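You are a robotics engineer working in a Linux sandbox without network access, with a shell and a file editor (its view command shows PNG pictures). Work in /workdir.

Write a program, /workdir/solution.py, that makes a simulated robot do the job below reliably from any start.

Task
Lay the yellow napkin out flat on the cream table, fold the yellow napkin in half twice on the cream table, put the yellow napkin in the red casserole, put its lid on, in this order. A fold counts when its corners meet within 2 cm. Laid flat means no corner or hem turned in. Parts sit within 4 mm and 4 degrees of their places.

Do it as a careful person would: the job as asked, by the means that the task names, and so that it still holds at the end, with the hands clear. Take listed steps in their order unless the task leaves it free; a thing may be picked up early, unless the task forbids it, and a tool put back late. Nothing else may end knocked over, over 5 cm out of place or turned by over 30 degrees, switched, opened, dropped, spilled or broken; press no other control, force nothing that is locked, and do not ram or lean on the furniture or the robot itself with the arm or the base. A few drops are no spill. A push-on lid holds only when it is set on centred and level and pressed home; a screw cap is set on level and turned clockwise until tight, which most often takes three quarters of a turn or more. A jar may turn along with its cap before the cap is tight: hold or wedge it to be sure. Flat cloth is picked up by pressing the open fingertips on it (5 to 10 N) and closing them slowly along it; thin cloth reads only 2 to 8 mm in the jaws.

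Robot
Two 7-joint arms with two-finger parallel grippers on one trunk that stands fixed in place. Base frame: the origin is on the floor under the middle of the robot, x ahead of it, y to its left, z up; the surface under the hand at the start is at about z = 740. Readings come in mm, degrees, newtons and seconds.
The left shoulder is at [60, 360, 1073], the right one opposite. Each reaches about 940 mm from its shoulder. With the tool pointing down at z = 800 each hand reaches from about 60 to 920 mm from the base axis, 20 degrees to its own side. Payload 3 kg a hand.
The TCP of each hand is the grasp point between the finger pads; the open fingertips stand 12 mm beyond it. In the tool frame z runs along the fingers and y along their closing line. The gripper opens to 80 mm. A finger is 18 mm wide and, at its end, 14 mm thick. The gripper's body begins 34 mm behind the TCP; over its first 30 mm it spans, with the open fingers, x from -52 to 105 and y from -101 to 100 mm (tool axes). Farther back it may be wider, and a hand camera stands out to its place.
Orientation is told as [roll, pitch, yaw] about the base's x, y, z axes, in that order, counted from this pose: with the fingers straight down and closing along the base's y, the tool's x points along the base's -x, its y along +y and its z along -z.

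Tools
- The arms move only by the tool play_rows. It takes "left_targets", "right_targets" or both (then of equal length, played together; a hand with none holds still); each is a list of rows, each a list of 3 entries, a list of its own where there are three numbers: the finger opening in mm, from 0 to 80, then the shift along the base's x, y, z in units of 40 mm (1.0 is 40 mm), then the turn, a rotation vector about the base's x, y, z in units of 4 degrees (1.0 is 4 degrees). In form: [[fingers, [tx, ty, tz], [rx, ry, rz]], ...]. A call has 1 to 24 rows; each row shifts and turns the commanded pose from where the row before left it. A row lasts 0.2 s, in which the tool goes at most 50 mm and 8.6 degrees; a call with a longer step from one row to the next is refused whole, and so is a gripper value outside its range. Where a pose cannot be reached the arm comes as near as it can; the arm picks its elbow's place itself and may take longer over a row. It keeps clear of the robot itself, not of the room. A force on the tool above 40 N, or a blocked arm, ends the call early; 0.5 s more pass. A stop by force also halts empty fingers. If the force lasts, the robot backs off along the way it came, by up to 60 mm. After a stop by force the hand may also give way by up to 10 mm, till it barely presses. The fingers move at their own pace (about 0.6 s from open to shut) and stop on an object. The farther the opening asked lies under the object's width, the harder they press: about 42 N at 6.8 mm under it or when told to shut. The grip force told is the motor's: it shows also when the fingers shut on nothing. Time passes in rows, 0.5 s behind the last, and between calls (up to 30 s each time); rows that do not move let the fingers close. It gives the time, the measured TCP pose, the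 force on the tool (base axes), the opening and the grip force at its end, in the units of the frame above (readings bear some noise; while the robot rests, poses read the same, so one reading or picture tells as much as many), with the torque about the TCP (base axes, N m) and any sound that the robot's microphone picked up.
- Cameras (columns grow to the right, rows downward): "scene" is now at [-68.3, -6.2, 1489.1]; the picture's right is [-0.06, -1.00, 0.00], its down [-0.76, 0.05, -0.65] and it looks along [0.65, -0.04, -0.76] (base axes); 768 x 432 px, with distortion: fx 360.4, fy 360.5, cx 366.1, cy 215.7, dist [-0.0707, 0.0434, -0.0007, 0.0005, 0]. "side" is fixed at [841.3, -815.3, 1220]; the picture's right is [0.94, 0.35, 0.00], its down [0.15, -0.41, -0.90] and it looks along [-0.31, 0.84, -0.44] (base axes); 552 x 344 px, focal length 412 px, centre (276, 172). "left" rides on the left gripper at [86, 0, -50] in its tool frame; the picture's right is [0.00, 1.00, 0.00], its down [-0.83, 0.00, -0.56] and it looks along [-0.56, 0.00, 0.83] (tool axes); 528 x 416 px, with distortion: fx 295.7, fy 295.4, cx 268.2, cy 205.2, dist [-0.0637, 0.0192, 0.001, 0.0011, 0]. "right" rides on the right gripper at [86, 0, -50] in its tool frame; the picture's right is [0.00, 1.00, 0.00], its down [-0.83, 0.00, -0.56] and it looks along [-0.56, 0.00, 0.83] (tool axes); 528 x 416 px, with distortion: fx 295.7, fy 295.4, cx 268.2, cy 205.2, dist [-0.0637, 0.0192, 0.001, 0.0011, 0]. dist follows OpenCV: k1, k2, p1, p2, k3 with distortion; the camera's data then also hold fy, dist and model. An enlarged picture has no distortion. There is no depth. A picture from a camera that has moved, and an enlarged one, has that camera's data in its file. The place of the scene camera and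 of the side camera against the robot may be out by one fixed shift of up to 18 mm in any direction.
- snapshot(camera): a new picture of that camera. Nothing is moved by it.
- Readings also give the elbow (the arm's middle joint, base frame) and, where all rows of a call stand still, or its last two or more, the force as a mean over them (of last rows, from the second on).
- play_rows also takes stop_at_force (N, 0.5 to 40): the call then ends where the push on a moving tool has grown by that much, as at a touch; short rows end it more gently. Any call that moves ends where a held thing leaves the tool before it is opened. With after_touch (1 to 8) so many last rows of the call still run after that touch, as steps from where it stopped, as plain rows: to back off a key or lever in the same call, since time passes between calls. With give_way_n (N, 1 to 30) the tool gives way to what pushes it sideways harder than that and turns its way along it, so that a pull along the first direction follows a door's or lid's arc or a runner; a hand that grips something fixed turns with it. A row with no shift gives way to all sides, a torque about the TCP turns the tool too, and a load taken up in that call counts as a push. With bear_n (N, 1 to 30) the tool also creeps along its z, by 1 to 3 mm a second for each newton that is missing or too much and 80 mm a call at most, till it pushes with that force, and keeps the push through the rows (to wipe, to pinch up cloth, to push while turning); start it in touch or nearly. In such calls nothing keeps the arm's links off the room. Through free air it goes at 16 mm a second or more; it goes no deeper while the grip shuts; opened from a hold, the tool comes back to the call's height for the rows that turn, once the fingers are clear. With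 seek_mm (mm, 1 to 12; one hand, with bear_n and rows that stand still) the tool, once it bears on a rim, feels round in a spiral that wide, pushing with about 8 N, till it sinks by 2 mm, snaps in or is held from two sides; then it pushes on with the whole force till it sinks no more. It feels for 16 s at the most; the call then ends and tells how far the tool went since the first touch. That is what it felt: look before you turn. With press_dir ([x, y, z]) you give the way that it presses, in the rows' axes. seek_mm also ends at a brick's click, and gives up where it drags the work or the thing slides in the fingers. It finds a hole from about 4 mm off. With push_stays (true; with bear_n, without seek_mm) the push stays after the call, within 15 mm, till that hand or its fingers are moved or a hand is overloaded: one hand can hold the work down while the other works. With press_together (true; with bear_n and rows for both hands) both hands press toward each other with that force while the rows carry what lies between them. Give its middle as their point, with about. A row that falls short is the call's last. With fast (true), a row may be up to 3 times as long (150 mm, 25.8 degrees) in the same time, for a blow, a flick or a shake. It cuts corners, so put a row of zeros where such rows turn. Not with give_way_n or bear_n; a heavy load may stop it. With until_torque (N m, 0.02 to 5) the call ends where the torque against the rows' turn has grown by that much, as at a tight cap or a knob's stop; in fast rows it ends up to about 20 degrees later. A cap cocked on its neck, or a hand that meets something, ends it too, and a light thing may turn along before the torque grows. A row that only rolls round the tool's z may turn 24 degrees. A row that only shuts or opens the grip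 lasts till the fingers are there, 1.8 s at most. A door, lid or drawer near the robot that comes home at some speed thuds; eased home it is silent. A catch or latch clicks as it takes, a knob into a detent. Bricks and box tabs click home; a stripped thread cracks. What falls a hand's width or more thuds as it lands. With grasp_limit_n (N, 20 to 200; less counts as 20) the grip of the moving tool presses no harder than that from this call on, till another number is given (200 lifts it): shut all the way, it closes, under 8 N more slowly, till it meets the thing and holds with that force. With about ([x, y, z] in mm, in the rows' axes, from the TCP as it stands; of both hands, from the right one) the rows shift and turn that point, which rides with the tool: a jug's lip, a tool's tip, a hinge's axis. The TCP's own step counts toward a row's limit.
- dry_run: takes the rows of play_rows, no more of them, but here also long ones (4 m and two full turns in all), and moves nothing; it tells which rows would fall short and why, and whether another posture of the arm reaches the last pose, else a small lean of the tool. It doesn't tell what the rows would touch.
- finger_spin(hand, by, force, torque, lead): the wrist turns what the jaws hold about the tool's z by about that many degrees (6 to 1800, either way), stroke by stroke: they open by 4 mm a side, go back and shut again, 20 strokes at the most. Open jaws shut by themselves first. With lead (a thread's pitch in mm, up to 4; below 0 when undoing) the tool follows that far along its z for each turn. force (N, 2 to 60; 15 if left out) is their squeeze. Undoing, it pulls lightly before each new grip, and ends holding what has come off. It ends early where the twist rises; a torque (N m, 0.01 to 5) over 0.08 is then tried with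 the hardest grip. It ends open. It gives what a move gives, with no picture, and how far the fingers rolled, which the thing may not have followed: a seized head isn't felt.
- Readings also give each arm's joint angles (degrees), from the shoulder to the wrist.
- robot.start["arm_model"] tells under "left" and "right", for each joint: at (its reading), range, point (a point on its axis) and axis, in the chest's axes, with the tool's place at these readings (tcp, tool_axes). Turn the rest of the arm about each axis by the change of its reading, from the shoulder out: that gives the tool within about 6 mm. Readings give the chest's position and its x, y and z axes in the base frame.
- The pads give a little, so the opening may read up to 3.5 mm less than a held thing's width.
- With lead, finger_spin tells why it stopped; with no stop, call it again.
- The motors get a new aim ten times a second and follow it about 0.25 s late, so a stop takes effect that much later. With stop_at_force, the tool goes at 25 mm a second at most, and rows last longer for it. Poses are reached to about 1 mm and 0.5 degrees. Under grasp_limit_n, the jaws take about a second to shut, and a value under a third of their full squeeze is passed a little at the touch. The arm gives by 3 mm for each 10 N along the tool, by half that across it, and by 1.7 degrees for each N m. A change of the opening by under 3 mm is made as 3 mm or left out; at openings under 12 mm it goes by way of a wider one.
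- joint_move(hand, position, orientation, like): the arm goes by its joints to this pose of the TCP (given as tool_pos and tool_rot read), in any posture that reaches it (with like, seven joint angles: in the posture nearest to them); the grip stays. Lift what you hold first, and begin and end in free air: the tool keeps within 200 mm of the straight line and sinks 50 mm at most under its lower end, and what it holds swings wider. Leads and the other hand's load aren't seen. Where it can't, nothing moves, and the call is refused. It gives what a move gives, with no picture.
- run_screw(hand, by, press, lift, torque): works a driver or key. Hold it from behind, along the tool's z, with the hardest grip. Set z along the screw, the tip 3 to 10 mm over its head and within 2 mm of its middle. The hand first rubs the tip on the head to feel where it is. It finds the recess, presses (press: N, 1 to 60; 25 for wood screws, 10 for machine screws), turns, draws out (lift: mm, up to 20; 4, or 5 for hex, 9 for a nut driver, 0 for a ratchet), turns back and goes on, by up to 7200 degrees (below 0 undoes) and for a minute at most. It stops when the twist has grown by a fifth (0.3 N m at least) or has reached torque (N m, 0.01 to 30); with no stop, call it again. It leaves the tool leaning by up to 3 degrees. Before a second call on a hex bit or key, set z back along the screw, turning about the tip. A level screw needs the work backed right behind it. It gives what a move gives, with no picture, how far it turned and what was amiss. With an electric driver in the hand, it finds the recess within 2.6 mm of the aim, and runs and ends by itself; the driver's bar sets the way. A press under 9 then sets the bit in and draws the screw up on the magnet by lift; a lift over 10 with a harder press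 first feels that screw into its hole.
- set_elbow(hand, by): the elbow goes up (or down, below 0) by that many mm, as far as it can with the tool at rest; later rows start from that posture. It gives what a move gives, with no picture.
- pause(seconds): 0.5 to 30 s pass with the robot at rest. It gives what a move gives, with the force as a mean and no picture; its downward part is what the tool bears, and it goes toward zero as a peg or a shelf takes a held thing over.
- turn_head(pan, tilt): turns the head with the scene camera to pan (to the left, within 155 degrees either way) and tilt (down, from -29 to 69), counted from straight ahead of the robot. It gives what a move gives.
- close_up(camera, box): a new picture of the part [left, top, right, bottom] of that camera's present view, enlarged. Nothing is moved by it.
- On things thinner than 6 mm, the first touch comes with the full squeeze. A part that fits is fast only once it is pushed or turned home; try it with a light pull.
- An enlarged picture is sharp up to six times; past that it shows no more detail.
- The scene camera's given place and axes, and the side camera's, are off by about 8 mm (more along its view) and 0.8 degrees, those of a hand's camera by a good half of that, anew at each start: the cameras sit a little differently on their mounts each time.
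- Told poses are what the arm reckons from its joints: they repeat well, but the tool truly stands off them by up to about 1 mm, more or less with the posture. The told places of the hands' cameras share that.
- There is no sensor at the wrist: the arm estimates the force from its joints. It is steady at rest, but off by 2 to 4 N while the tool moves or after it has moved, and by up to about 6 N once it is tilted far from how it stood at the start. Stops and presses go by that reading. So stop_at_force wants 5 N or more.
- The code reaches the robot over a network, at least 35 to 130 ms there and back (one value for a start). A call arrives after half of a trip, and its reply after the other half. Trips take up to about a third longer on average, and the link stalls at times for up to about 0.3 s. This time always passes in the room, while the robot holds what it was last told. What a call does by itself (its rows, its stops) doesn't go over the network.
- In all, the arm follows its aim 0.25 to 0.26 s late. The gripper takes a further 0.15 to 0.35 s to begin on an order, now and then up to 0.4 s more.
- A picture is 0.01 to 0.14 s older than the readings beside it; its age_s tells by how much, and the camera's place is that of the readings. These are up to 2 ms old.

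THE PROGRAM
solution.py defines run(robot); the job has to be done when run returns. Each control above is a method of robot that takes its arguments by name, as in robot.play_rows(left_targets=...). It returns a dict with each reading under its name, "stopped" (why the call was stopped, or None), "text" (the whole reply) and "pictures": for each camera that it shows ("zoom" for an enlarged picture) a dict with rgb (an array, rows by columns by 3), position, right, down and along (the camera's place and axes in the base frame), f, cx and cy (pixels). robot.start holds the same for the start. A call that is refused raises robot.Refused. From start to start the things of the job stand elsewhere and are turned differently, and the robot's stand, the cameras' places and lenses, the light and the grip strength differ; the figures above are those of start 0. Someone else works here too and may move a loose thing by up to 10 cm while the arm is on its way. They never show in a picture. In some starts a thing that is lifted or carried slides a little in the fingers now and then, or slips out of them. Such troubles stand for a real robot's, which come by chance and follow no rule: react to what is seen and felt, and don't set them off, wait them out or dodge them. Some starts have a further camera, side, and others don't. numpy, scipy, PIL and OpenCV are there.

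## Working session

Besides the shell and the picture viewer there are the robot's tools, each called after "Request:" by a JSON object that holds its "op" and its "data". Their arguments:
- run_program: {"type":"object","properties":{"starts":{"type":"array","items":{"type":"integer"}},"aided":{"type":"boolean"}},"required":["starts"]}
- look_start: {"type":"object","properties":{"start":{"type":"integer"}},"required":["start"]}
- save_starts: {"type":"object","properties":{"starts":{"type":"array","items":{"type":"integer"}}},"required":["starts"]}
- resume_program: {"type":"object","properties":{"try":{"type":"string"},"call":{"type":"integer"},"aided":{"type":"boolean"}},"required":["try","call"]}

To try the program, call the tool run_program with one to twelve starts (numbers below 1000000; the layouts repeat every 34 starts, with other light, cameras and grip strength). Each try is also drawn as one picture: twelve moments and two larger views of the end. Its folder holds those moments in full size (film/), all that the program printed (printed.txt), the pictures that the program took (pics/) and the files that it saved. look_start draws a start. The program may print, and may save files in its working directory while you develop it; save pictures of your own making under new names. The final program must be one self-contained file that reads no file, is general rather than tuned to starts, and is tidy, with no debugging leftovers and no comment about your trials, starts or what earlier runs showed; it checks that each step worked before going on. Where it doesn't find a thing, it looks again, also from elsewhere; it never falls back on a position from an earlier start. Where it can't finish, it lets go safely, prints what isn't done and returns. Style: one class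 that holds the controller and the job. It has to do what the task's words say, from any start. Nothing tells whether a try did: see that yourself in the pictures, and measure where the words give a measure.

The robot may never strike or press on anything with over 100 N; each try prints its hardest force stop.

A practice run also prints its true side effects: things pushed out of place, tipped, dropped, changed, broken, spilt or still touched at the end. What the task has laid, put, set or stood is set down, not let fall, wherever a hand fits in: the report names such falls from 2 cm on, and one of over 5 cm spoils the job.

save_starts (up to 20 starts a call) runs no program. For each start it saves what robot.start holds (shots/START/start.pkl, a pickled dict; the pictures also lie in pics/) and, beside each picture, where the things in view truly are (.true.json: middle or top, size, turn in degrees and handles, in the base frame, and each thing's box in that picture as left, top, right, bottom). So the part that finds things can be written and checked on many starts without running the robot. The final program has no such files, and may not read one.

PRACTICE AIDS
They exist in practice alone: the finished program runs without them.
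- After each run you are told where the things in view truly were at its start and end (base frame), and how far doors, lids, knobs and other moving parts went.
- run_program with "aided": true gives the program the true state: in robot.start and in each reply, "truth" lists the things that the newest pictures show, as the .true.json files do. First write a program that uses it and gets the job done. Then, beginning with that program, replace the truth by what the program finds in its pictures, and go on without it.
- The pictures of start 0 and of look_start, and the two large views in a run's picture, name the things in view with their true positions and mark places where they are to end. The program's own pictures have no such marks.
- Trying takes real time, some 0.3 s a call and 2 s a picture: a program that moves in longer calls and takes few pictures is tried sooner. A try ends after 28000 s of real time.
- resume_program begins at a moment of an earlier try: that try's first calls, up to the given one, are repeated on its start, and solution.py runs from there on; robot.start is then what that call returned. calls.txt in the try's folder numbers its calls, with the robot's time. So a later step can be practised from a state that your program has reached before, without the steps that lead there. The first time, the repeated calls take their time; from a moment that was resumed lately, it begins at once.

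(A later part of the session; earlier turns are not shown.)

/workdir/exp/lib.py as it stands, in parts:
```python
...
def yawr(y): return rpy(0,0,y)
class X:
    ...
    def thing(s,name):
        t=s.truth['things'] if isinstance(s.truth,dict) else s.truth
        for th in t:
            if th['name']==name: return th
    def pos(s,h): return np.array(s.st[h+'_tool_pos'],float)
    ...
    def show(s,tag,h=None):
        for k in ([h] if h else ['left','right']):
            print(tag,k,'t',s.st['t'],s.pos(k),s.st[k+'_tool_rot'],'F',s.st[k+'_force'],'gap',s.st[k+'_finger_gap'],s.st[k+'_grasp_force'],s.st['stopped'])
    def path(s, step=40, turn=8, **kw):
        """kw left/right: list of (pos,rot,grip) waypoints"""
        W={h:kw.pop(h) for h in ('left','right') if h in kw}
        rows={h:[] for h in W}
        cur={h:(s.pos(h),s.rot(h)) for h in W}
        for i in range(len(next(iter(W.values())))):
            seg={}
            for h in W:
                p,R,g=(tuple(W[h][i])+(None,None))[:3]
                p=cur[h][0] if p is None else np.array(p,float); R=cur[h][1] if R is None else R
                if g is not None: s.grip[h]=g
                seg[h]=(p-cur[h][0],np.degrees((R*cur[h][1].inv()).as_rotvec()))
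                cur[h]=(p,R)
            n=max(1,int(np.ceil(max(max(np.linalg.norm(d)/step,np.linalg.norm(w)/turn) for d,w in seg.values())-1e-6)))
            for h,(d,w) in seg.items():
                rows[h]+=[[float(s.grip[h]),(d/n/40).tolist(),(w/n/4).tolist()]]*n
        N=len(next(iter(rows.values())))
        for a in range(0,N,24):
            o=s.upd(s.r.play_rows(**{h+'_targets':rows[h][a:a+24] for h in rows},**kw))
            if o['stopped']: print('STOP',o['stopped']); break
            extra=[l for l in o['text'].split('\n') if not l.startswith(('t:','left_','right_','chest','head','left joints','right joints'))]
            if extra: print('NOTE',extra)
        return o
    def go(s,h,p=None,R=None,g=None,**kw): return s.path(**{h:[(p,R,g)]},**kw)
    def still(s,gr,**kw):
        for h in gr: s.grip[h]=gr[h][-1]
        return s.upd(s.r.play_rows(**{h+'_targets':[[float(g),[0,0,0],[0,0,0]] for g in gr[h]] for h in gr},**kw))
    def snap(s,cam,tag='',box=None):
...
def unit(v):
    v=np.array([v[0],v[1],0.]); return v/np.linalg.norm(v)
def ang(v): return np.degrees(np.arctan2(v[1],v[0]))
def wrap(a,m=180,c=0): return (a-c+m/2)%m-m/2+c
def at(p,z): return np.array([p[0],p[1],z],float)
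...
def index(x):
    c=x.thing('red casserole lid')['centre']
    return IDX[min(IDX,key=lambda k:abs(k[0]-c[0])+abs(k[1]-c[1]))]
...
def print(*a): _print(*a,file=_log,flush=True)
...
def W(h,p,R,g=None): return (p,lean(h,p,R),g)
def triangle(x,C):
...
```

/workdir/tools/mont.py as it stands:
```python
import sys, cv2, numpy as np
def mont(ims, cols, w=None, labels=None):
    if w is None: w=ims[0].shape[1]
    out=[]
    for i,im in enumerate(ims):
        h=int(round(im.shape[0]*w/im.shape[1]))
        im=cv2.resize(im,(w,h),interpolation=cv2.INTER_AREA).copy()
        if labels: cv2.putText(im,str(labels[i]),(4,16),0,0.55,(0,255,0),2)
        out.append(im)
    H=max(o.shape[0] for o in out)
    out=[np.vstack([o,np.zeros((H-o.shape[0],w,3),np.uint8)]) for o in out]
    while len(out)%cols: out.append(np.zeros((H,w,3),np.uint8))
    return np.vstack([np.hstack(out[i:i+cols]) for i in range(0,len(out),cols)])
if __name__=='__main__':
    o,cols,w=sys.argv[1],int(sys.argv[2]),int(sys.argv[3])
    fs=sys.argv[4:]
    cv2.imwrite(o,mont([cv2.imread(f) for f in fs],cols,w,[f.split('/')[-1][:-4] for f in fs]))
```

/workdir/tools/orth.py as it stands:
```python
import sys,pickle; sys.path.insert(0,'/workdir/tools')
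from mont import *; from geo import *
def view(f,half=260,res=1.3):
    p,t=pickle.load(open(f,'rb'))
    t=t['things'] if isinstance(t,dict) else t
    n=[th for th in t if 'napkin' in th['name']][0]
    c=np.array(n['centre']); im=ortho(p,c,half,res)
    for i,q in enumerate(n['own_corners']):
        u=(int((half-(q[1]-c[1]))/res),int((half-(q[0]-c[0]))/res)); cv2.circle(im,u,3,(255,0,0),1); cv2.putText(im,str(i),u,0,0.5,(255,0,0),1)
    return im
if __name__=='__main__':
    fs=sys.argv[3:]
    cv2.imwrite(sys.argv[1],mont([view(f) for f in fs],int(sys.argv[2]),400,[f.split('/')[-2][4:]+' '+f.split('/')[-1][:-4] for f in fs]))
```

```bash
cd /workdir; for s in 0 1 3 4 5 17; do echo $s; grep -h -E "closed|STOP|NOTE|apex |down" runs/008_start$s/log.txt | grep -v snap | cut -c1-200; done; python3 tools/orth.py view/m0.png 4 runs/008_start{0,1,3,4,5,17}/v*tri*.pkl runs/008_start{1,0}/v*laid*.pkl; python3 tools/mont.py view/m1.png 4 400 runs/008_start{0,1,3,17}/v03*.png;  python3 -c "
import cv2,numpy as np
cv2.imwrite('view/m0.png',np.vstack([cv2.imread('view/m0.png'),cv2.imread('view/m1.png')]))"
```

```text
0
closed right t 6.4 [ 455.1 -379.1  753.9] [0.2, -0.2, -65.4] F [0.5, -0.3, 11.6] gap 2.0 41.8 None
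down left t 24.9 [334.9 572.9 764.5] [-0.2, 0.2, -89.9] F [1.7, -1.1, 2.9] gap 1.7 41.9 None
down right t 24.9 [335.8 215.2 764.5] [0.0, 0.0, 0.1] F [0.7, 0.9, 0.0] gap 2.0 41.9 None
apex 2
closed left t 36.9 [493.8 389.2 753.8] [0.2, -0.1, -90.5] F [-1.3, -0.7, 5.6] gap 0.0 32.3 None
down left t 45.9 [559.6 434.7 760.8] [-0.2, 0.1, -44.8] F [-0.4, 0.5, 0.9] gap 0.0 33.1 None
down right t 45.9 [559.7 195.2 761.6] [-0.1, 0.0, 44.9] F [0.1, 0.0, 0.3] gap 2.0 41.9 None
1
closed right t 7.6 [ 512.4 -298.   753.7] [0.3, 0.0, -77.4] F [1.8, 2.7, 7.3] gap 2.1 21.0 None
down left t 27.6 [385.7 620.8 764.1] [0.0, -0.1, -89.8] F [-2.4, -0.4, 3.6] gap 1.9 26.8 None
down right t 27.6 [387.4 263.7 763.4] [0.1, 0.3, 0.1] F [2.9, 3.3, 0.2] gap 2.1 21.2 None
apex 0
closed left t 42.7 [499.2 396.8 753.5] [0.2, 0.0, -107.4] F [-2.3, -1.3, 7.0] gap 1.7 26.7 None
down left t 51.8 [610.1 475.8 761. ] [-0.5, -0.5, -45.0] F [-2.9, -8.1, 4.1] gap 1.7 27.2 None
down right t 51.8 [608.5 249.  766.3] [0.6, -10.3, 45.1] F [-1.6, 10.0, 5.3] gap 2.1 21.3 None
3
closed right t 7.7 [ 444.7 -398.3  753.7] [-0.1, -0.1, -67.2] F [0.2, 1.5, 1.0] gap 2.2 18.2 None
down left t 26.9 [335.4 519.5 764.5] [0.0, 0.1, -90.2] F [0.3, 0.2, 1.6] gap 1.9 21.6 None
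down right t 26.9 [335.1 165.3 764. ] [0.1, -0.1, 0.1] F [0.4, 1.9, 0.3] gap 2.2 18.2 None
apex 2
closed left t 43.7 [496.2 334.  753.5] [0.0, -0.1, -91.2] F [-2.1, 2.6, 7.0] gap 0.0 8.5 None
down left t 52.8 [559.2 386.  758.8] [-0.1, 0.3, -45.1] F [0.5, 0.8, -0.7] gap 0.0 9.2 None
down right t 52.8 [559.9 144.1 761.3] [0.1, -0.3, 45.1] F [-0.2, 1.0, 0.3] gap 2.2 17.3 None
4
closed right t 7.3 [ 536.1 -366.2  753.6] [0.3, -0.3, -68.7] F [-1.2, -0.6, 10.3] gap 2.2 16.6 None
down left t 26.2 [335.1 570.  765.2] [-0.2, 0.3, -89.9] F [1.5, 0.4, 0.5] gap 1.8 22.2 None
down right t 26.2 [335.9 215.4 764.6] [0.0, 0.2, 0.1] F [0.6, -1.1, 1.6] gap 2.2 16.5 None
apex 2
closed left t 39.7 [499.4 385.  754. ] [0.4, 0.1, -91.0] F [1.7, 0.2, 6.8] gap 0.0 17.7 None
STOP stopped in row 3 (left hand): the held thing left the tool; the commanded pose is now the measured one
down left t 41.1 [498.9 386.1 806.7] [0.3, 0.1, -91.0] F [2.4, -0.4, 0.2] gap 0.0 17.9 stopped in row 3 (left hand): the held thing left the tool; the commanded pose is now the measured one
down right t 41.1 [335.4 215.9 815.7] [-0.1, 0.3, 0.2] F [1.0, -0.9, 0.0] gap 2.2 16.5 stopped in row 3 (left hand): the held thing left the tool; the commanded pose is now the measured one
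5
closed right t 7.0 [ 518.  -472.3  753.5] [0.2, -0.2, -62.6] F [0.9, 2.3, 5.2] gap 2.0 26.7 None
down left t 25.6 [336.1 471.8 766.3] [0.3, 0.3, -90.0] F [-0.3, -3.4, 1.1] gap 1.3 36.8 None
down right t 25.6 [336. 115. 764.] [0.1, -0.2, 0.2] F [2.8, 3.0, -1.5] gap 2.2 26.7 None
apex 2
closed left t 38.1 [497.8 292.9 753.9] [0.0, -0.2, -87.5] F [-1.9, -2.2, 5.9] gap 0.0 23.0 None
down left t 46.3 [559.6 340.8 758.9] [-0.1, 0.3, -45.2] F [-1.3, -1.8, 1.4] gap 0.0 23.4 None
down right t 46.3 [560.1  96.3 761.8] [0.1, -0.1, 44.9] F [-1.0, 1.8, -0.1] gap 2.2 27.0 None
17
closed right t 7.8 [ 456.3 -361.5  753.8] [0.2, -0.1, -66.5] F [-0.1, 0.7, 1.9] gap 2.2 22.3 None
NOTE ['stops so far: 1, the hardest at 40 N']
NOTE ['stops so far: 1, the hardest at 40 N']
NOTE ['stops so far: 1, the hardest at 40 N']
NOTE ['stops so far: 1, the hardest at 40 N']
down left t 26.4 [335.  570.9 765.5] [-0.1, 0.1, -90.2] F [-0.9, -0.6, -0.1] gap 1.8 26.7 None
down right t 26.4 [335.8 215.  764.4] [-0.3, 0.0, 0.2] F [-0.4, -1.2, -0.6] gap 2.2 21.9 None
NOTE ['stops so far: 1, the hardest at 40 N']
apex 2
NOTE ['stops so far: 1, the hardest at 40 N']
NOTE ['stops so far: 1, the hardest at 40 N']
closed left t 43.0 [505.2 386.2 753.6] [-0.1, 0.1, -91.5] F [-1.8, 1.2, 6.8] gap 0.0 7.1 None
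NOTE ['stops so far: 1, the hardest at 40 N']
NOTE ['stops so far: 1, the hardest at 40 N']
down left t 51.9 [559.8 440.6 757.7] [0.0, -0.1, -44.9] F [-4.0, 0.7, -0.4] gap 0.0 7.0 None
down right t 51.9 [560.3 194.4 762.3] [0.1, -0.1, 44.7] F [-1.3, 0.6, 0.0] gap 2.2 22.1 None
NOTE ['stops so far: 1, the hardest at 40 N']
```

View /workdir/view/m0.png

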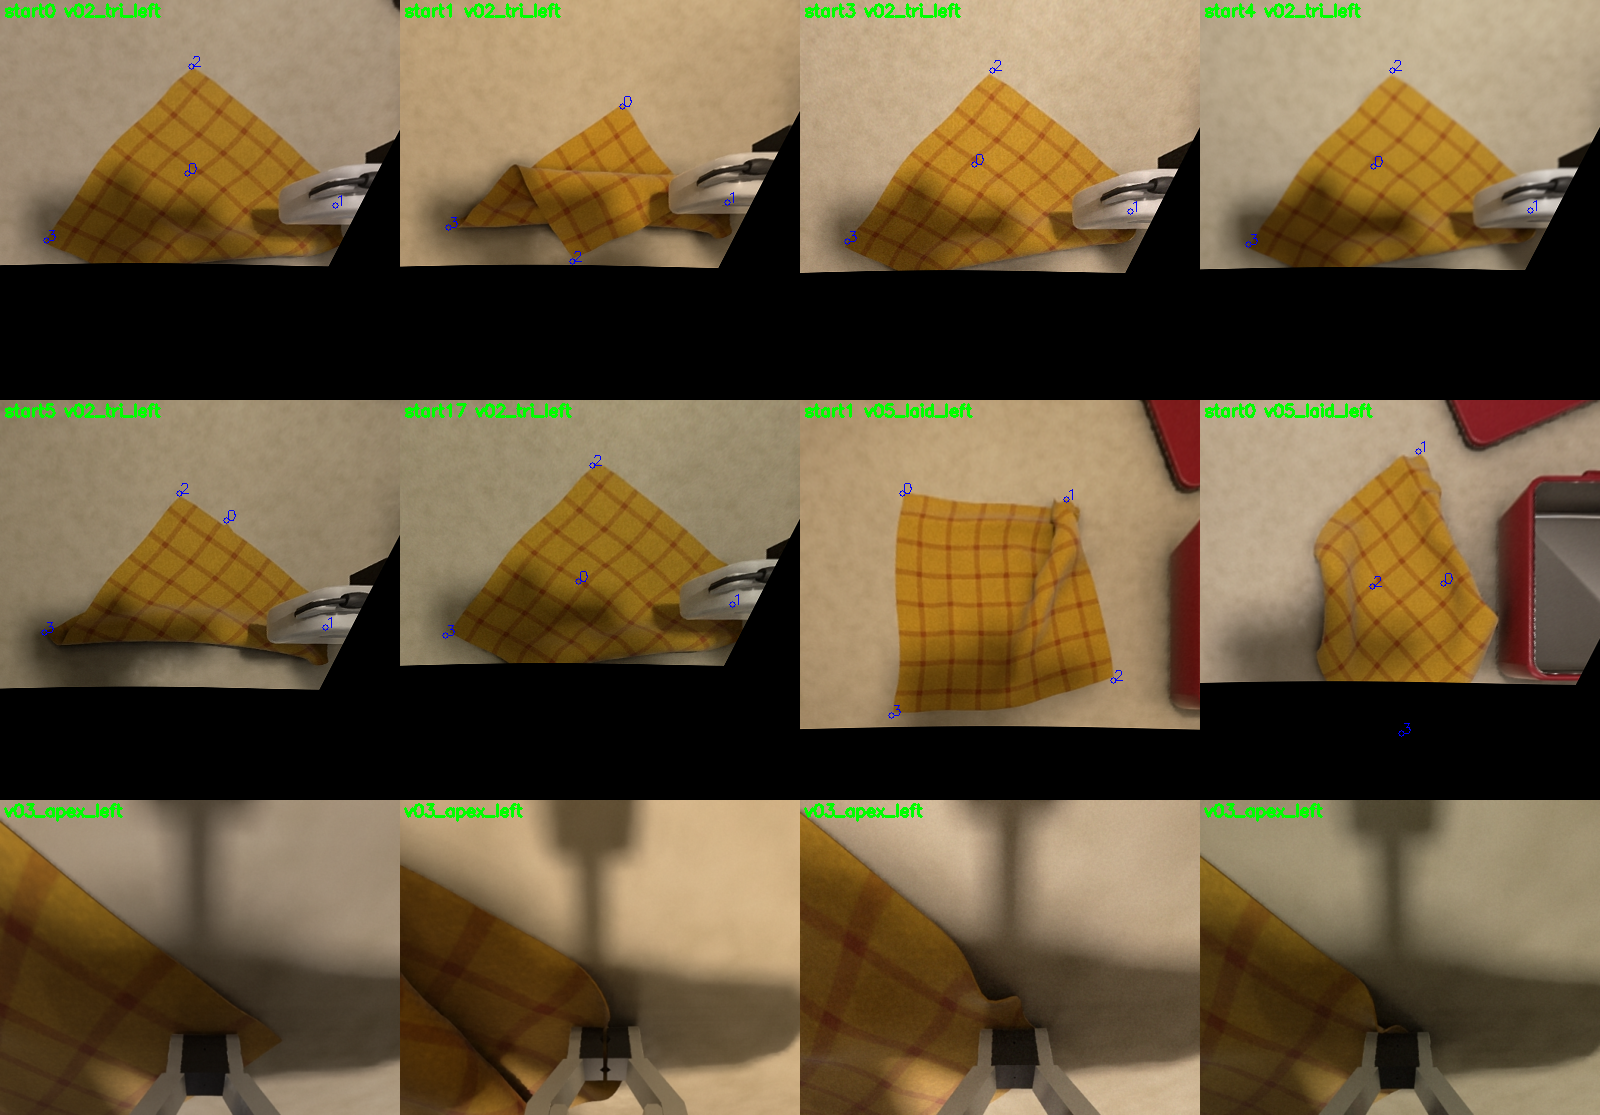

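```bash
cd /workdir; sed -i "s/'left joints','right joints'))/'left joints','right joints','stops so far'))/" exp/lib.py; cat > exp/e7.py <<'E'
def run(robot):
    x=X(robot); t0=time.time()
    k=index(x); C=np.array(x.thing('red casserole')['centre'])
    triangle(x,C)
    x.still({'right':[36]*2}); x.path(right=[(x.pos('right')+[0,0,100],None),([450,-150,1020],yawr(0),80)])
    oc=x.oc(); i=0 if oc[0][0]>oc[2][0] else 2
    v=unit(oc[i]-(oc[1]+oc[3])/2)
    rng=np.random.default_rng(k); h='left'
    for n in range(14):
        gap=rng.choice([36,46,58,72]); f=rng.choice([4,7,12]); mode=rng.choice(['direct','steps','nobear']); a=rng.choice([90,90,45,0])
        inset={90:gap/2+rng.choice([8,22]),45:gap/2*1.41+8,0:gap/2+16}[a]
        oc=x.oc(); p=oc[i]-v*inset; R=yawr(ang(v)-a); t1=x.st['t']
        x.path(left=[(at(p,780),R,gap),(at(p,757),R,gap)])
        x.still({h:[gap]*3},bear_n=float(f)); f0=x.st['left_force'][2]; z0=x.pos(h)[2]; t2=x.st['t']
        if mode=='direct': x.still({h:[0,0]},bear_n=float(f))
        if mode=='steps': x.still({h:list(np.arange(gap-5,11,-5))+[0,0]},bear_n=float(f))
        if mode=='nobear': x.still({h:[0,0]})
        f1=x.st['left_force'][2]; st=x.st['stopped']; t3=x.st['t']; g1=x.st['left_finger_gap']
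        x.go(h,at(p,780),step=15); g=x.st['left_finger_gap']; gf=x.st['left_grasp_force']
        x.snap(h,f'p{n}'); c=x.oc()[i]
        print('TRIAL',k,n,'gap',gap,'f',f,mode,'a',a,'inset',round(inset),'| z0',z0,'F',f0,f1,'dt',round(t3-t2,1),'g',g1,g,gf,'corner z',c[2],'OK' if g>0.8 else 'MISS',st or '')
        x.go(h,at(p,756),step=15); x.still({h:[gap]*2}); x.go(h,at(p,790)); x.snap(h,f'r{n}')
    print('wall',time.time()-t0)
E
cat exp/lib.py exp/e7.py > solution.py
```

```text
(no output)
```

Request:
{"op": "run_program", "data": {"starts": [0,3,4,5,17,9], "aided": true}}

```text
start 0: the program ran to its end; ended at 211 s after 142 calls; force stops 0; side effects: none; picture: runs/009_start0/film.png
truly, at the start (base frame, mm): yellow napkin middle [601.0, -295.0, 746.0], its own corners [[530.0, -298.0, 741.0], [427.0, -397.0, 742.0], [607.0, -229.0, 748.0], [794.0, -228.0, 749.0]], 53% lying open; cream table top [647.0, 345.0, 740.0], turned -90.0 degrees; hot box top [415.0, -20.0, 748.0], turned -90.0 degrees; red casserole lid middle [736.0, 67.0, 763.0], turned 24.0 degrees; red casserole middle [415.0, -20.0, 775.0], turned -90.0 degrees
truly, at the end (base frame, mm): yellow napkin middle [430.0, 361.0, 748.0], its own corners [[402.0, 400.0, 741.0], [487.0, 202.0, 741.0], [571.0, 322.0, 741.0], [400.0, 543.0, 741.0]], 62% lying open; cream table top [647.0, 345.0, 740.0], turned -90.0 degrees; hot box top [415.0, -20.0, 748.0], turned -90.0 degrees; red casserole lid middle [736.0, 67.0, 763.0], turned 24.0 degrees; red casserole middle [415.0, -20.0, 775.0], turned -90.0 degrees

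start 3: the program ran to its end; ended at 198 s after 142 calls; force stops 1, the hardest at 40 N; side effects: none; picture: runs/009_start3/film.png
truly, at the start (base frame, mm): yellow napkin middle [592.0, -320.0, 746.0], its own corners [[512.0, -321.0, 741.0], [416.0, -415.0, 743.0], [607.0, -256.0, 753.0], [785.0, -259.0, 754.0]], 53% lying open; cream table top [647.0, 295.0, 740.0], turned -90.0 degrees; hot box top [415.0, -70.0, 748.0], turned -90.0 degrees; red casserole lid middle [771.0, -47.0, 763.0], turned 113.0 degrees; red casserole middle [415.0, -70.0, 775.0], turned -90.0 degrees
truly, at the end (base frame, mm): yellow napkin middle [430.0, 315.0, 748.0], its own corners [[407.0, 368.0, 741.0], [506.0, 180.0, 742.0], [543.0, 297.0, 741.0], [395.0, 484.0, 741.0]], 50% lying open; cream table top [647.0, 295.0, 740.0], turned -90.0 degrees; hot box top [415.0, -70.0, 748.0], turned -90.0 degrees; red casserole lid middle [771.0, -47.0, 763.0], turned 113.0 degrees; red casserole middle [415.0, -70.0, 775.0], turned -90.0 degrees

start 4: the program ran to its end; ended at 235 s after 142 calls; force stops 1, the hardest at 40 N; side effects: none; picture: runs/009_start4/film.png
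truly, at the start (base frame, mm): yellow napkin middle [685.0, -290.0, 745.0], its own corners [[603.0, -281.0, 741.0], [506.0, -381.0, 743.0], [699.0, -228.0, 743.0], [880.0, -236.0, 755.0]], 53% lying open; cream table top [647.0, 345.0, 740.0], turned -90.0 degrees; hot box top [415.0, -20.0, 748.0], turned -90.0 degrees; red casserole lid middle [742.0, 46.0, 763.0], turned -30.0 degrees; red casserole middle [415.0, -20.0, 775.0], turned -90.0 degrees
truly, at the end (base frame, mm): yellow napkin middle [425.0, 370.0, 749.0], its own corners [[409.0, 417.0, 741.0], [472.0, 207.0, 742.0], [500.0, 309.0, 741.0], [402.0, 551.0, 741.0]], 55% lying open; cream table top [647.0, 345.0, 740.0], turned -90.0 degrees; hot box top [415.0, -20.0, 748.0], turned -90.0 degrees; red casserole lid middle [742.0, 46.0, 763.0], turned -30.0 degrees; red casserole middle [415.0, -20.0, 775.0], turned -90.0 degrees

start 5: the program ran to its end; ended at 206 s after 142 calls; force stops 0; side effects: chapati cloth is still touched; picture: runs/009_start5/film.png
truly, at the start (base frame, mm): yellow napkin middle [658.0, -383.0, 745.0], its own corners [[579.0, -384.0, 741.0], [490.0, -491.0, 742.0], [665.0, -320.0, 743.0], [847.0, -307.0, 751.0]], 54% lying open; cream table top [648.0, 245.0, 740.0], turned -90.0 degrees; hot box top [415.0, -120.0, 748.0], turned -90.0 degrees; red casserole lid middle [789.0, -56.0, 763.0], turned 97.0 degrees; red casserole middle [415.0, -120.0, 775.0], turned -90.0 degrees
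truly, at the end (base frame, mm): yellow napkin middle [471.0, 308.0, 750.0], its own corners [[585.0, 312.0, 741.0], [475.0, 141.0, 741.0], [548.0, 338.0, 747.0], [417.0, 474.0, 741.0]], 40% lying open; cream table top [648.0, 245.0, 740.0], turned -90.0 degrees; hot box top [415.0, -120.0, 748.0], turned -90.0 degrees; red casserole lid middle [789.0, -56.0, 763.0], turned 97.0 degrees; red casserole middle [415.0, -120.0, 775.0], turned -90.0 degrees

start 17: the program ran to its end; ended at 219 s after 142 calls; force stops 3, the hardest at 40 N; side effects: chapati cloth is still touched; picture: runs/009_start17/film.png
truly, at the start (base frame, mm): yellow napkin middle [605.0, -285.0, 746.0], its own corners [[531.0, -287.0, 741.0], [427.0, -379.0, 742.0], [619.0, -223.0, 742.0], [798.0, -218.0, 749.0]], 54% lying open; cream table top [647.0, 345.0, 740.0], turned -90.0 degrees; hot box top [415.0, -20.0, 748.0], turned -90.0 degrees; red casserole lid middle [733.0, 17.0, 763.0], turned -101.0 degrees; red casserole middle [415.0, -20.0, 775.0], turned -90.0 degrees
truly, at the end (base frame, mm): yellow napkin middle [404.0, 390.0, 749.0], its own corners [[379.0, 412.0, 741.0], [450.0, 236.0, 741.0], [545.0, 401.0, 759.0], [397.0, 561.0, 741.0]], 59% lying open; cream table top [647.0, 345.0, 740.0], turned -90.0 degrees; hot box top [415.0, -20.0, 748.0], turned -90.0 degrees; red casserole lid middle [733.0, 17.0, 763.0], turned -101.0 degrees; red casserole middle [415.0, -20.0, 775.0], turned -90.0 degrees

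start 9: the program ran to its end; ended at 219 s after 142 calls; force stops 0; side effects: none; picture: runs/009_start9/film.png
truly, at the start (base frame, mm): yellow napkin middle [649.0, -285.0, 746.0], its own corners [[574.0, -272.0, 741.0], [458.0, -346.0, 743.0], [669.0, -223.0, 750.0], [851.0, -261.0, 750.0]], 53% lying open; cream table top [647.0, 345.0, 740.0], turned -90.0 degrees; hot box top [415.0, -20.0, 748.0], turned -90.0 degrees; red casserole lid middle [769.0, 87.0, 763.0], turned 63.0 degrees; red casserole middle [415.0, -20.0, 775.0], turned -90.0 degrees
truly, at the end (base frame, mm): yellow napkin middle [431.0, 338.0, 747.0], its own corners [[412.0, 410.0, 741.0], [440.0, 187.0, 742.0], [573.0, 314.0, 753.0], [420.0, 520.0, 741.0]], 56% lying open; cream table top [647.0, 345.0, 740.0], turned -90.0 degrees; hot box top [415.0, -20.0, 748.0], turned -90.0 degrees; red casserole lid middle [769.0, 87.0, 763.0], turned 63.0 degrees; red casserole middle [415.0, -20.0, 775.0], turned -90.0 degrees
```

```bash
cd /workdir; grep -h "TRIAL" runs/009_*/log.txt | cut -c7-125 | sed 's/corner //; s/inset/in/' | sort -k4,4n -k7,7 -k6,6n | awk '{$3="";$5="";$12="";print}'; grep -h wall runs/009_*/log.txt
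```

```text
0 1  36  4 direct a 90 in 40  z0 754.9 F 1.6 4.1 dt 1.9 g 1.7 1.7 40.3 z 741.0 OK
5 3  36  4 direct a 90 in 40  z0 755.2 F 4.3 4.0 dt 5.8 g 0.0 0.0 12.1 z 747.0 MISS
9 5  36  4 nobear a 90 in 40  z0 753.1 F 4.1 5.4 dt 2.2 g 1.7 1.7 35.5 z 741.0 OK
0 13  36  7 nobear a 0 in 34  z0 754.6 F 5.5 3.8 dt 2.3 g 1.7 1.7 42.0 z 741.0 OK
5 4  36  7 nobear a 90 in 26  z0 754.7 F 7.3 5.4 dt 2.4 g 0.0 0.0 28.5 z 744.0 MISS
17 5  36  12 nobear a 45 in 33  z0 753.3 F 11.1 14.4 dt 5.8 g 2.2 1.8 9.9 z 743.0 OK
3 3  36  12 nobear a 90 in 26  z0 753.7 F 5.3 7.9 dt 5.8 g 0.0 0.0 9.7 z 741.0 MISS
4 3  36  12 nobear a 90 in 40  z0 754.4 F 9.9 12.6 dt 5.9 g 0.0 0.0 0.1 z 751.0 MISS
17 11  36  4 steps a 45 in 33  z0 756.7 F 3.6 2.6 dt 3.6 g 2.2 2.2 26.9 z 769.0 OK
4 12  36  7 steps a 45 in 33  z0 755.5 F 5.0 5.7 dt 3.5 g 0.0 0.0 18.2 z 741.0 MISS
17 10  36  12 steps a 90 in 40  z0 754.1 F 6.6 11.8 dt 7.0 g 5.9 0.0 20.9 z 752.0 MISS
5 10  36  12 steps a 90 in 40  z0 754.2 F 9.6 9.3 dt 2.6 g 2.9 2.6 29.7 z 746.0 OK
0 8  46  4 direct a 90 in 31  z0 754.9 F 2.2 2.9 dt 1.4 g 0.0 0.0 28.9 z 742.0 MISS
3 9  46  4 direct a 90 in 45  z0 753.5 F 1.2 3.7 dt 2.4 g 1.6 1.6 22.3 z 741.0 OK
4 4  46  12 direct a 90 in 45  z0 754.0 F 7.8 14.1 dt 5.8 g 3.4 2.3 4.5 z 741.0 OK
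4 5  46  4 nobear a 0 in 39  z0 754.2 F 4.7 4.7 dt 2.6 g 2.2 2.2 21.8 z 771.0 OK
5 5  46  4 nobear a 90 in 45  z0 754.7 F 7.2 5.2 dt 5.8 g 0.0 0.0 14.0 z 746.0 MISS
9 13  46  4 nobear a 0 in 39  z0 753.5 F 2.0 2.4 dt 1.7 g 1.7 1.7 36.2 z 778.0 OK
17 12  46  7 nobear a 0 in 39  z0 754.3 F 3.8 7.0 dt 5.8 g 5.5 5.1 4.8 z 744.0 OK
17 2  46  7 nobear a 90 in 45  z0 753.5 F 4.3 8.5 dt 2.6 g 1.8 1.8 27.0 z 745.0 OK
3 4  46  7 nobear a 45 in 40  z0 753.6 F 5.8 11.8 dt 3.0 g 7.0 2.2 5.0 z 771.0 OK
4 10  46  7 nobear a 45 in 40  z0 754.2 F 2.8 5.0 dt 5.8 g 2.5 2.5 3.2 z 768.0 OK
5 7  46  7 nobear a 45 in 40  z0 754.9 F 6.7 5.0 dt 1.8 g 0.0 0.0 28.9 z 741.0 MISS
0 4  46  12 nobear a 90 in 31  z0 754.3 F 9.9 16.7 dt 3.1 g 3.5 2.2 42.1 z 754.0 OK
9 0  46  12 nobear a 90 in 31  z0 752.7 F 11.6 13.9 dt 5.8 g 6.9 1.9 36.1 z 744.0 OK
9 6  46  12 nobear a 90 in 45  z0 752.7 F 11.5 11.3 dt 5.8 g 1.9 1.9 18.0 z 742.0 OK
17 6  46  4 steps a 45 in 40  z0 753.6 F 1.0 4.0 dt 4.3 g 2.4 2.4 26.4 z 741.0 OK
17 8  46  4 steps a 90 in 31  z0 754.3 F 3.0 4.7 dt 8.1 g 2.2 2.2 27.6 z 750.0 OK
3 2  46  7 steps a 90 in 31  z0 753.6 F 2.6 3.6 dt 4.2 g 1.9 1.9 22.6 z 750.0 OK
3 5  46  7 steps a 90 in 45  z0 753.6 F 1.1 6.2 dt 3.6 g 2.2 2.2 19.6 z 760.0 OK
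4 2  46  7 steps a 0 in 39  z0 754.2 F 14.0 2.2 dt 4.2 g 2.2 2.2 22.9 z 772.0 OK
5 2  46  7 steps a 90 in 31  z0 754.6 F 4.4 8.5 dt 3.3 g 0.0 0.0 28.5 z 744.0 MISS
4 8  46  12 steps a 0 in 39  z0 754.1 F 13.6 10.9 dt 8.6 g 7.0 2.2 23.0 z 771.0 OK
0 7  58  4 direct a 90 in 37  z0 754.5 F 2.1 2.9 dt 1.9 g 2.0 2.0 3.9 z 755.0 OK
4 9  58  4 direct a 45 in 49  z0 755.5 F 2.3 9.3 dt 2.6 g 6.5 2.3 5.2 z 782.0 OK
17 7  58  7 direct a 45 in 49  z0 753.2 F 11.7 6.4 dt 5.8 g 2.9 2.9 11.2 z 756.0 OK
3 10  58  7 direct a 90 in 37  z0 753.6 F 2.4 7.0 dt 5.8 g 2.4 2.4 9.1 z 750.0 OK
3 12  58  7 direct a 90 in 51  z0 753.7 F 3.0 6.9 dt 5.8 g 3.5 3.5 8.8 z 741.0 OK
5 1  58  7 direct a 0 in 45  z0 754.2 F 9.5 7.7 dt 3.4 g 2.2 2.2 28.7 z 785.0 OK
17 0  58  12 direct a 90 in 37  z0 753.3 F 8.2 5.1 dt 5.7 g 2.2 2.2 8.0 z 760.0 OK
17 13  58  12 direct a 90 in 51  z0 754.0 F 12.0 8.9 dt 3.1 g 2.0 2.0 26.8 z 741.0 OK
5 0  58  12 direct a 0 in 45  z0 754.0 F 17.0 5.7 dt 5.7 g 2.2 2.2 14.0 z 767.0 OK
9 7  58  12 direct a 45 in 49  z0 753.2 F 10.0 13.8 dt 5.9 g 3.1 2.9 5.5 z 769.0 OK
17 3  58  4 nobear a 90 in 37  z0 754.6 F 3.2 4.5 dt 5.8 g 2.0 2.0 12.5 z 754.0 OK
9 11  58  4 nobear a 0 in 45  z0 754.7 F 2.9 2.7 dt 5.8 g 1.9 1.9 14.4 z 743.0 OK
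3 13  58  7 nobear a 0 in 45  z0 756.1 F 6.8 6.7 dt 3.5 g 1.9 1.9 22.5 z 774.0 OK
3 7  58  7 nobear a 0 in 45  z0 753.8 F 2.5 2.5 dt 2.8 g 2.2 2.2 16.6 z 749.0 OK
9 12  58  7 nobear a 45 in 49  z0 753.4 F 7.4 4.1 dt 5.8 g 0.0 0.0 0.2 z 741.0 MISS
9 4  58  7 nobear a 90 in 51  z0 752.6 F 8.8 7.3 dt 5.8 g 2.9 2.9 17.6 z 756.0 OK
4 0  58  12 nobear a 45 in 49  z0 754.0 F 5.9 12.1 dt 5.8 g 2.3 2.3 4.6 z 747.0 OK
9 1  58  12 nobear a 45 in 49  z0 752.9 F 26.4 7.2 dt 5.9 g 2.3 2.3 7.5 z 769.0 OK
17 4  58  4 steps a 45 in 49  z0 753.4 F 3.1 4.1 dt 7.8 g 2.6 2.6 5.7 z 769.0 OK
17 9  58  4 steps a 45 in 49  z0 754.6 F 3.0 3.9 dt 8.5 g 3.7 2.2 27.2 z 749.0 OK
0 3  58  7 steps a 45 in 49  z0 753.6 F 5.8 7.2 dt 9.3 g 3.4 3.2 4.6 z 764.0 OK
0 9  58  7 steps a 90 in 51  z0 754.3 F 1.6 5.5 dt 4.5 g 0.0 0.0 32.6 z 743.0 MISS
5 13  58  7 steps a 0 in 45  z0 754.2 F 6.3 5.0 dt 7.8 g 5.3 2.2 36.7 z 744.0 OK
0 2  58  12 steps a 45 in 49  z0 753.8 F 10.9 21.9 dt 4.3 g 2.1 2.1 42.0 z 766.0 OK
17 1  58  12 steps a 90 in 37  z0 753.7 F 2.1 0.4 dt 1.7 g 46.4 0.0 19.6 z 741.0 MISS stopped in row 2 (
0 6  72  4 direct a 0 in 52  z0 756.0 F 2.3 3.0 dt 5.7 g 2.9 2.8 11.6 z 807.0 OK
3 0  72  4 direct a 90 in 44  z0 755.1 F 1.2 1.7 dt 1.6 g 0.0 0.0 15.6 z 741.0 MISS
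3 8  72  4 direct a 0 in 52  z0 753.6 F 4.6 2.3 dt 3.0 g 3.0 2.7 22.2 z 787.0 OK
5 9  72  4 direct a 90 in 58  z0 754.5 F 2.6 4.0 dt 5.8 g 4.2 2.6 37.4 z 742.0 OK
9 3  72  4 direct a 0 in 52  z0 752.5 F 6.2 3.9 dt 3.0 g 2.3 2.3 36.3 z 792.0 OK
0 5  72  7 direct a 0 in 52  z0 754.9 F 6.0 6.4 dt 2.1 g 1.4 1.4 41.7 z 812.0 OK
3 11  72  7 direct a 90 in 58  z0 753.7 F 2.8 9.3 dt 5.8 g 2.7 2.7 4.8 z 741.0 OK
4 7  72  7 direct a 90 in 58  z0 754.2 F 6.1 6.7 dt 3.4 g 2.0 2.0 22.6 z 746.0 OK
4 1  72  12 direct a 90 in 58  z0 753.9 F 19.0 2.2 dt 1.1 g 51.8 0.0 18.3 z 741.0 MISS stopped in row 1
5 6  72  12 direct a 90 in 58  z0 754.4 F 19.1 14.8 dt 3.9 g 12.1 11.9 35.0 z 743.0 OK
9 9  72  4 nobear a 90 in 58  z0 753.1 F 2.8 4.5 dt 5.8 g 2.7 2.7 7.7 z 741.0 OK
0 11  72  7 nobear a 0 in 52  z0 754.0 F 5.3 3.2 dt 5.7 g 4.6 4.6 5.9 z 823.0 OK
4 6  72  7 nobear a 0 in 52  z0 753.7 F 8.2 6.5 dt 2.4 g 2.3 2.3 23.2 z 777.0 OK
5 8  72  7 nobear a 90 in 44  z0 754.1 F 13.2 6.7 dt 5.8 g 5.7 3.3 36.7 z 751.0 OK
0 12  72  12 nobear a 90 in 58  z0 753.6 F 9.6 11.8 dt 5.8 g 3.4 2.0 42.1 z 743.0 OK
3 6  72  12 nobear a 90 in 44  z0 753.2 F 15.0 8.4 dt 5.8 g 5.9 3.0 22.0 z 746.0 OK
5 11  72  12 nobear a 90 in 44  z0 753.8 F 22.4 10.9 dt 5.8 g 7.5 2.2 30.2 z 749.0 OK
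5 12  72  12 nobear a 90 in 44  z0 754.2 F 24.0 13.4 dt 5.7 g 6.8 5.5 5.5 z 750.0 OK
9 10  72  12 nobear a 45 in 59  z0 753.5 F 12.1 8.9 dt 3.0 g 3.1 2.9 8.7 z 741.0 OK
9 2  72  12 nobear a 0 in 52  z0 752.9 F 8.0 14.5 dt 2.9 g 2.1 2.1 36.1 z 781.0 OK
9 8  72  4 steps a 0 in 52  z0 754.6 F 4.5 4.4 dt 3.8 g 1.9 1.9 35.8 z 741.0 OK
0 0  72  7 steps a 90 in 44  z0 754.9 F 3.5 6.8 dt 8.6 g 2.2 2.2 6.1 z 761.0 OK
0 10  72  7 steps a 0 in 52  z0 755.9 F 5.6 6.4 dt 5.1 g 2.5 2.5 17.1 z 760.0 OK
4 13  72  7 steps a 90 in 44  z0 754.0 F 5.0 7.0 dt 8.5 g 4.1 4.0 7.8 z 749.0 OK
3 1  72  12 steps a 90 in 44  z0 753.3 F 28.4 1.0 dt 1.0 g 66.2 0.0 16.3 z 741.0 MISS stopped in row 1 (
4 11  72  12 steps a 90 in 44  z0 754.0 F 12.8 7.0 dt 9.2 g 3.2 3.1 2.1 z 747.0 OK
wall 480.7844319343567
wall 517.6817829608917
wall 443.31997179985046
wall 519.5793645381927
wall 528.2802128791809
wall 505.88946628570557
```

```bash
cd /workdir; cat >> exp/lib.py <<'E'
def pinch2(x,P,gap=50,f=6,tries=3):
    """P: hand -> (point, R)"""
    x.path(**{h:[(at(p,max(800,min(x.pos(h)[2],860))),R,gap),(at(p,769),R,gap)] for h,(p,R) in P.items()})
    for t in range(tries):
        x.path(**{h:[(at(p,757),R,gap)] for h,(p,R) in P.items()})
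        for h in P:
            x.still({h:[gap]*3},bear_n=f)
            x.still({h:[0,0]},bear_n=f); x.show('closed',h)
        x.path(**{h:[(at(p,768),R)] for h,(p,R) in P.items()},step=15)
        x.still({h:[0,0] for h in P},grasp_limit_n=60+(x.n+t)%7); 
        for h in P: x.show('tight',h)
        P={h:v for h,v in P.items() if x.st[h+'_finger_gap']<0.8}
        if not P: return True
        gap+=6
        x.path(**{h:[(at(p,775),R,gap),(None,R,gap)] for h,(p,R) in P.items()})
    return False
def spread(x,C,slack=0):
    oc=x.oc(); i=0 if oc[0][0]>oc[2][0] else 2; print('apex',i)
    v=unit(oc[i]-(oc[1]+oc[3])/2); p=oc[i]-v*41
    pinch2(x,{'left':(p,yawr(ang(v)))})
    D=290-47-36+8-slack; y0=C[1]+222; x1=C[0]+160
    P=[(x1-300,1080),(x1-290,1020),(x1-240,985),(x1-50,800),(x1,760)]
    Rr=yawr(45); Rl=yawr(45)
    x.path(left=[(at(p,850),None)]+[([max(a,330) if b>1000 else a,y0+D,b],Rl) for a,b in P],right=[(x.pos('right')+[0,0,90],None)]+[W('right',[max(a,330) if b>1000 else a,y0,b],Rr) for a,b in P],step=30)
    x.show('down'); x.snap('left','down')
    x.path(left=[(x.pos('left')+[8,8,0],None,50),(None,None),(None,None)],right=[(x.pos('right')+[8,-8,0],None,40),(None,None),(None,None)])
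    over(x,[x1-120,y0+D/2],'flat')
def over(x,c,tag,z=1080):
    x.path(left=[(x.pos('left')+[0,0,80],None),([c[0]-20,c[1],z],yawr(0),80)],right=[(x.pos('right')+[0,0,80],None),([450,c[1]-420,950],yawr(0),80)])
    x.snap('left',tag)
E
cat > exp/e8.py <<'E'
def run(robot):
    x=X(robot); t0=time.time()
    k=index(x); C=np.array(x.thing('red casserole')['centre'])
    triangle(x,C); spread(x,C)
    oc=x.oc(); c=oc.mean(0); o=np.argsort(oc[:,0]); near=sorted(o[:2],key=lambda i:oc[i][1]); far=sorted(o[2:],key=lambda i:oc[i][1])
    var={0:0,2:1,4:2,6:0,9:1,17:2}[k]
    src,dst=(near,far) if k in (0,2,4) else (far,near)
    u=unit(oc[dst].mean(0)-oc[src].mean(0)); P={}; T={}
    for h,a,b,s in (('right',src[0],dst[0],1),('left',src[1],dst[1],-1)):
        w=np.array([-u[1],u[0],0]); w*=np.sign(w[1])*s
        if var==0: iu,iw,yaw=29,29,wrap(ang(u+w))          # ridge along the diagonal
        if var==1: iu,iw,yaw=14,38,wrap(ang(u))            # closing along the hem
        if var==2: iu,iw,yaw=36,16,-90*np.sign(-s)         # closing along the fold direction
        P[h]=(oc[a]+u*iu+w*iw,yawr(yaw)); T[h]=oc[b]-u*iu+w*(iw+(0 if var==2 else 12))
    pinch2(x,P)
    way={h:[] for h in P}
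    for th in np.linspace(0,np.pi,9)[1:]:
        for h in P:
            s=(1-np.cos(th))/2; q=P[h][0]*(1-s)+T[h]*s
            way[h].append(W(h,at(q,762+105*np.sin(th)),P[h][1]))
    x.path(**way,step=25); x.show('fold1'); x.snap('left','f1held'); x.snap('side','f1held')
    x.still({'left':[50]*2,'right':[50]*2}); over(x,c,'fold1')
    oc=x.oc(); print('gaps',[np.round(oc[a]-oc[b]) for a,b in zip(src,dst)])
    # two-layer pinch at the left short edge
    A=(oc[src[1]]+oc[dst[1]])/2; B=(oc[src[0]]+oc[dst[0]])/2; w=unit(B-A)
    p=A-u*45+w*33
    pinch2(x,{'left':(p,yawr(wrap(ang(w)+90)))},gap=56,f=8); x.snap('left','two')
    T=B-u*45-w*33; way=[]
    for th in np.linspace(0,np.pi,9)[1:]:
        s=(1-np.cos(th))/2; way.append((at(p*(1-s)+T*s,766+105*np.sin(th)),None))
    x.path(left=way[:3],step=25); x.snap('scene','mid'); x.path(left=way[3:],step=25); x.still({'left':[50]*2}); over(x,c,'fold2')
    print('wall',time.time()-t0)
E
cat exp/lib.py exp/e8.py > solution.py
```

```text
(no output)
```

Request:
{"op": "run_program", "data": {"starts": [0,2,4,6,9,17], "aided": true}}

```text
start 0: the program ran to its end; ended at 102 s after 59 calls; force stops 0; side effects: none; picture: runs/010_start0/film.png
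truly, at the start (base frame, mm): yellow napkin middle [601.0, -295.0, 746.0], its own corners [[530.0, -298.0, 741.0], [427.0, -397.0, 742.0], [607.0, -229.0, 748.0], [794.0, -228.0, 749.0]], 53% lying open; cream table top [647.0, 345.0, 740.0], turned -90.0 degrees; hot box top [415.0, -20.0, 748.0], turned -90.0 degrees; red casserole lid middle [736.0, 67.0, 763.0], turned 24.0 degrees; red casserole middle [415.0, -20.0, 775.0], turned -90.0 degrees
truly, at the end (base frame, mm): yellow napkin middle [557.0, 254.0, 752.0], its own corners [[571.0, 178.0, 753.0], [601.0, 176.0, 741.0], [510.0, 331.0, 741.0], [596.0, 176.0, 769.0]], 22% lying open; cream table top [647.0, 345.0, 740.0], turned -90.0 degrees; hot box top [415.0, -20.0, 748.0], turned -90.0 degrees; red casserole lid middle [736.0, 67.0, 763.0], turned 24.0 degrees; red casserole middle [415.0, -20.0, 775.0], turned -90.0 degrees

start 2: the program ran to its end; ended at 97 s after 61 calls; force stops 1, the hardest at 40 N; side effects: none; picture: runs/010_start2/film.png
truly, at the start (base frame, mm): yellow napkin middle [682.0, -289.0, 746.0], its own corners [[610.0, -296.0, 741.0], [518.0, -404.0, 743.0], [688.0, -223.0, 748.0], [869.0, -205.0, 749.0]], 54% lying open; cream table top [647.0, 345.0, 740.0], turned -90.0 degrees; hot box top [415.0, -20.0, 748.0], turned -90.0 degrees; red casserole lid middle [730.0, 27.0, 763.0], turned 17.0 degrees; red casserole middle [415.0, -20.0, 775.0], turned -90.0 degrees
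truly, at the end (base frame, mm): yellow napkin middle [455.0, 310.0, 742.0], its own corners [[320.0, 156.0, 741.0], [606.0, 184.0, 741.0], [572.0, 467.0, 741.0], [328.0, 445.0, 741.0]], 92% lying open; cream table top [647.0, 345.0, 740.0], turned -90.0 degrees; hot box top [415.0, -20.0, 748.0], turned -90.0 degrees; red casserole lid middle [730.0, 27.0, 763.0], turned 17.0 degrees; red casserole middle [415.0, -20.0, 775.0], turned -90.0 degrees

start 4: the program ran to its end; ended at 120 s after 68 calls; force stops 2, the hardest at 40 N; side effects: none; picture: runs/010_start4/film.png
truly, at the start (base frame, mm): yellow napkin middle [685.0, -290.0, 745.0], its own corners [[603.0, -281.0, 741.0], [506.0, -381.0, 743.0], [699.0, -228.0, 743.0], [880.0, -236.0, 755.0]], 53% lying open; cream table top [647.0, 345.0, 740.0], turned -90.0 degrees; hot box top [415.0, -20.0, 748.0], turned -90.0 degrees; red casserole lid middle [742.0, 46.0, 763.0], turned -30.0 degrees; red casserole middle [415.0, -20.0, 775.0], turned -90.0 degrees
truly, at the end (base frame, mm): yellow napkin middle [488.0, 290.0, 752.0], its own corners [[357.0, 297.0, 742.0], [596.0, 197.0, 741.0], [487.0, 406.0, 741.0], [485.0, 295.0, 765.0]], 39% lying open; cream table top [647.0, 345.0, 740.0], turned -90.0 degrees; hot box top [415.0, -19.0, 748.0], turned -90.0 degrees; red casserole lid middle [742.0, 46.0, 763.0], turned -30.0 degrees; red casserole middle [415.0, -19.0, 775.0], turned -90.0 degrees

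start 6: the program ran to its end; ended at 107 s after 53 calls; force stops 1, the hardest at 40 N; side effects: none; picture: runs/010_start6/film.png
truly, at the start (base frame, mm): yellow napkin middle [674.0, -274.0, 746.0], its own corners [[599.0, -276.0, 741.0], [495.0, -367.0, 745.0], [691.0, -209.0, 753.0], [870.0, -220.0, 750.0]], 51% lying open; cream table top [647.0, 345.0, 740.0], turned -90.0 degrees; hot box top [415.0, -20.0, 748.0], turned -90.0 degrees; red casserole lid middle [753.0, 4.0, 763.0], turned -112.0 degrees; red casserole middle [415.0, -20.0, 775.0], turned -90.0 degrees
truly, at the end (base frame, mm): yellow napkin middle [421.0, 251.0, 752.0], its own corners [[391.0, 181.0, 741.0], [427.0, 200.0, 741.0], [428.0, 237.0, 784.0], [494.0, 264.0, 741.0]], 17% lying open; cream table top [647.0, 345.0, 740.0], turned -90.0 degrees; hot box top [415.0, -20.0, 748.0], turned -90.0 degrees; red casserole lid middle [753.0, 4.0, 763.0], turned -112.0 degrees; red casserole middle [415.0, -20.0, 775.0], turned -90.0 degrees

start 9: the program ran to its end; ended at 102 s after 53 calls; force stops 1, the hardest at 47 N; side effects: none; picture: runs/010_start9/film.png
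truly, at the start (base frame, mm): yellow napkin middle [649.0, -285.0, 746.0], its own corners [[574.0, -272.0, 741.0], [458.0, -346.0, 743.0], [669.0, -223.0, 750.0], [851.0, -261.0, 750.0]], 53% lying open; cream table top [647.0, 345.0, 740.0], turned -90.0 degrees; hot box top [415.0, -20.0, 748.0], turned -90.0 degrees; red casserole lid middle [769.0, 87.0, 763.0], turned 63.0 degrees; red casserole middle [415.0, -20.0, 775.0], turned -90.0 degrees
truly, at the end (base frame, mm): yellow napkin middle [398.0, 232.0, 749.0], its own corners [[348.0, 181.0, 741.0], [417.0, 192.0, 743.0], [429.0, 125.0, 741.0], [358.0, 275.0, 754.0]], 20% lying open; cream table top [647.0, 345.0, 740.0], turned -90.0 degrees; hot box top [415.0, -20.0, 748.0], turned -90.0 degrees; red casserole lid middle [769.0, 87.0, 763.0], turned 63.0 degrees; red casserole middle [415.0, -20.0, 775.0], turned -90.0 degrees

start 17: the program ran to its end; ended at 107 s after 53 calls; force stops 1, the hardest at 40 N; side effects: none; picture: runs/010_start17/film.png
truly, at the start (base frame, mm): yellow napkin middle [605.0, -285.0, 746.0], its own corners [[531.0, -287.0, 741.0], [427.0, -379.0, 742.0], [619.0, -223.0, 742.0], [798.0, -218.0, 749.0]], 54% lying open; cream table top [647.0, 345.0, 740.0], turned -90.0 degrees; hot box top [415.0, -20.0, 748.0], turned -90.0 degrees; red casserole lid middle [733.0, 17.0, 763.0], turned -101.0 degrees; red casserole middle [415.0, -20.0, 775.0], turned -90.0 degrees
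truly, at the end (base frame, mm): yellow napkin middle [407.0, 237.0, 750.0], its own corners [[348.0, 196.0, 741.0], [379.0, 190.0, 743.0], [421.0, 226.0, 762.0], [434.0, 302.0, 762.0]], 17% lying open; cream table top [647.0, 345.0, 740.0], turned -90.0 degrees; hot box top [415.0, -20.0, 748.0], turned -90.0 degrees; red casserole lid middle [733.0, 17.0, 763.0], turned -101.0 degrees; red casserole middle [415.0, -20.0, 775.0], turned -90.0 degrees
```

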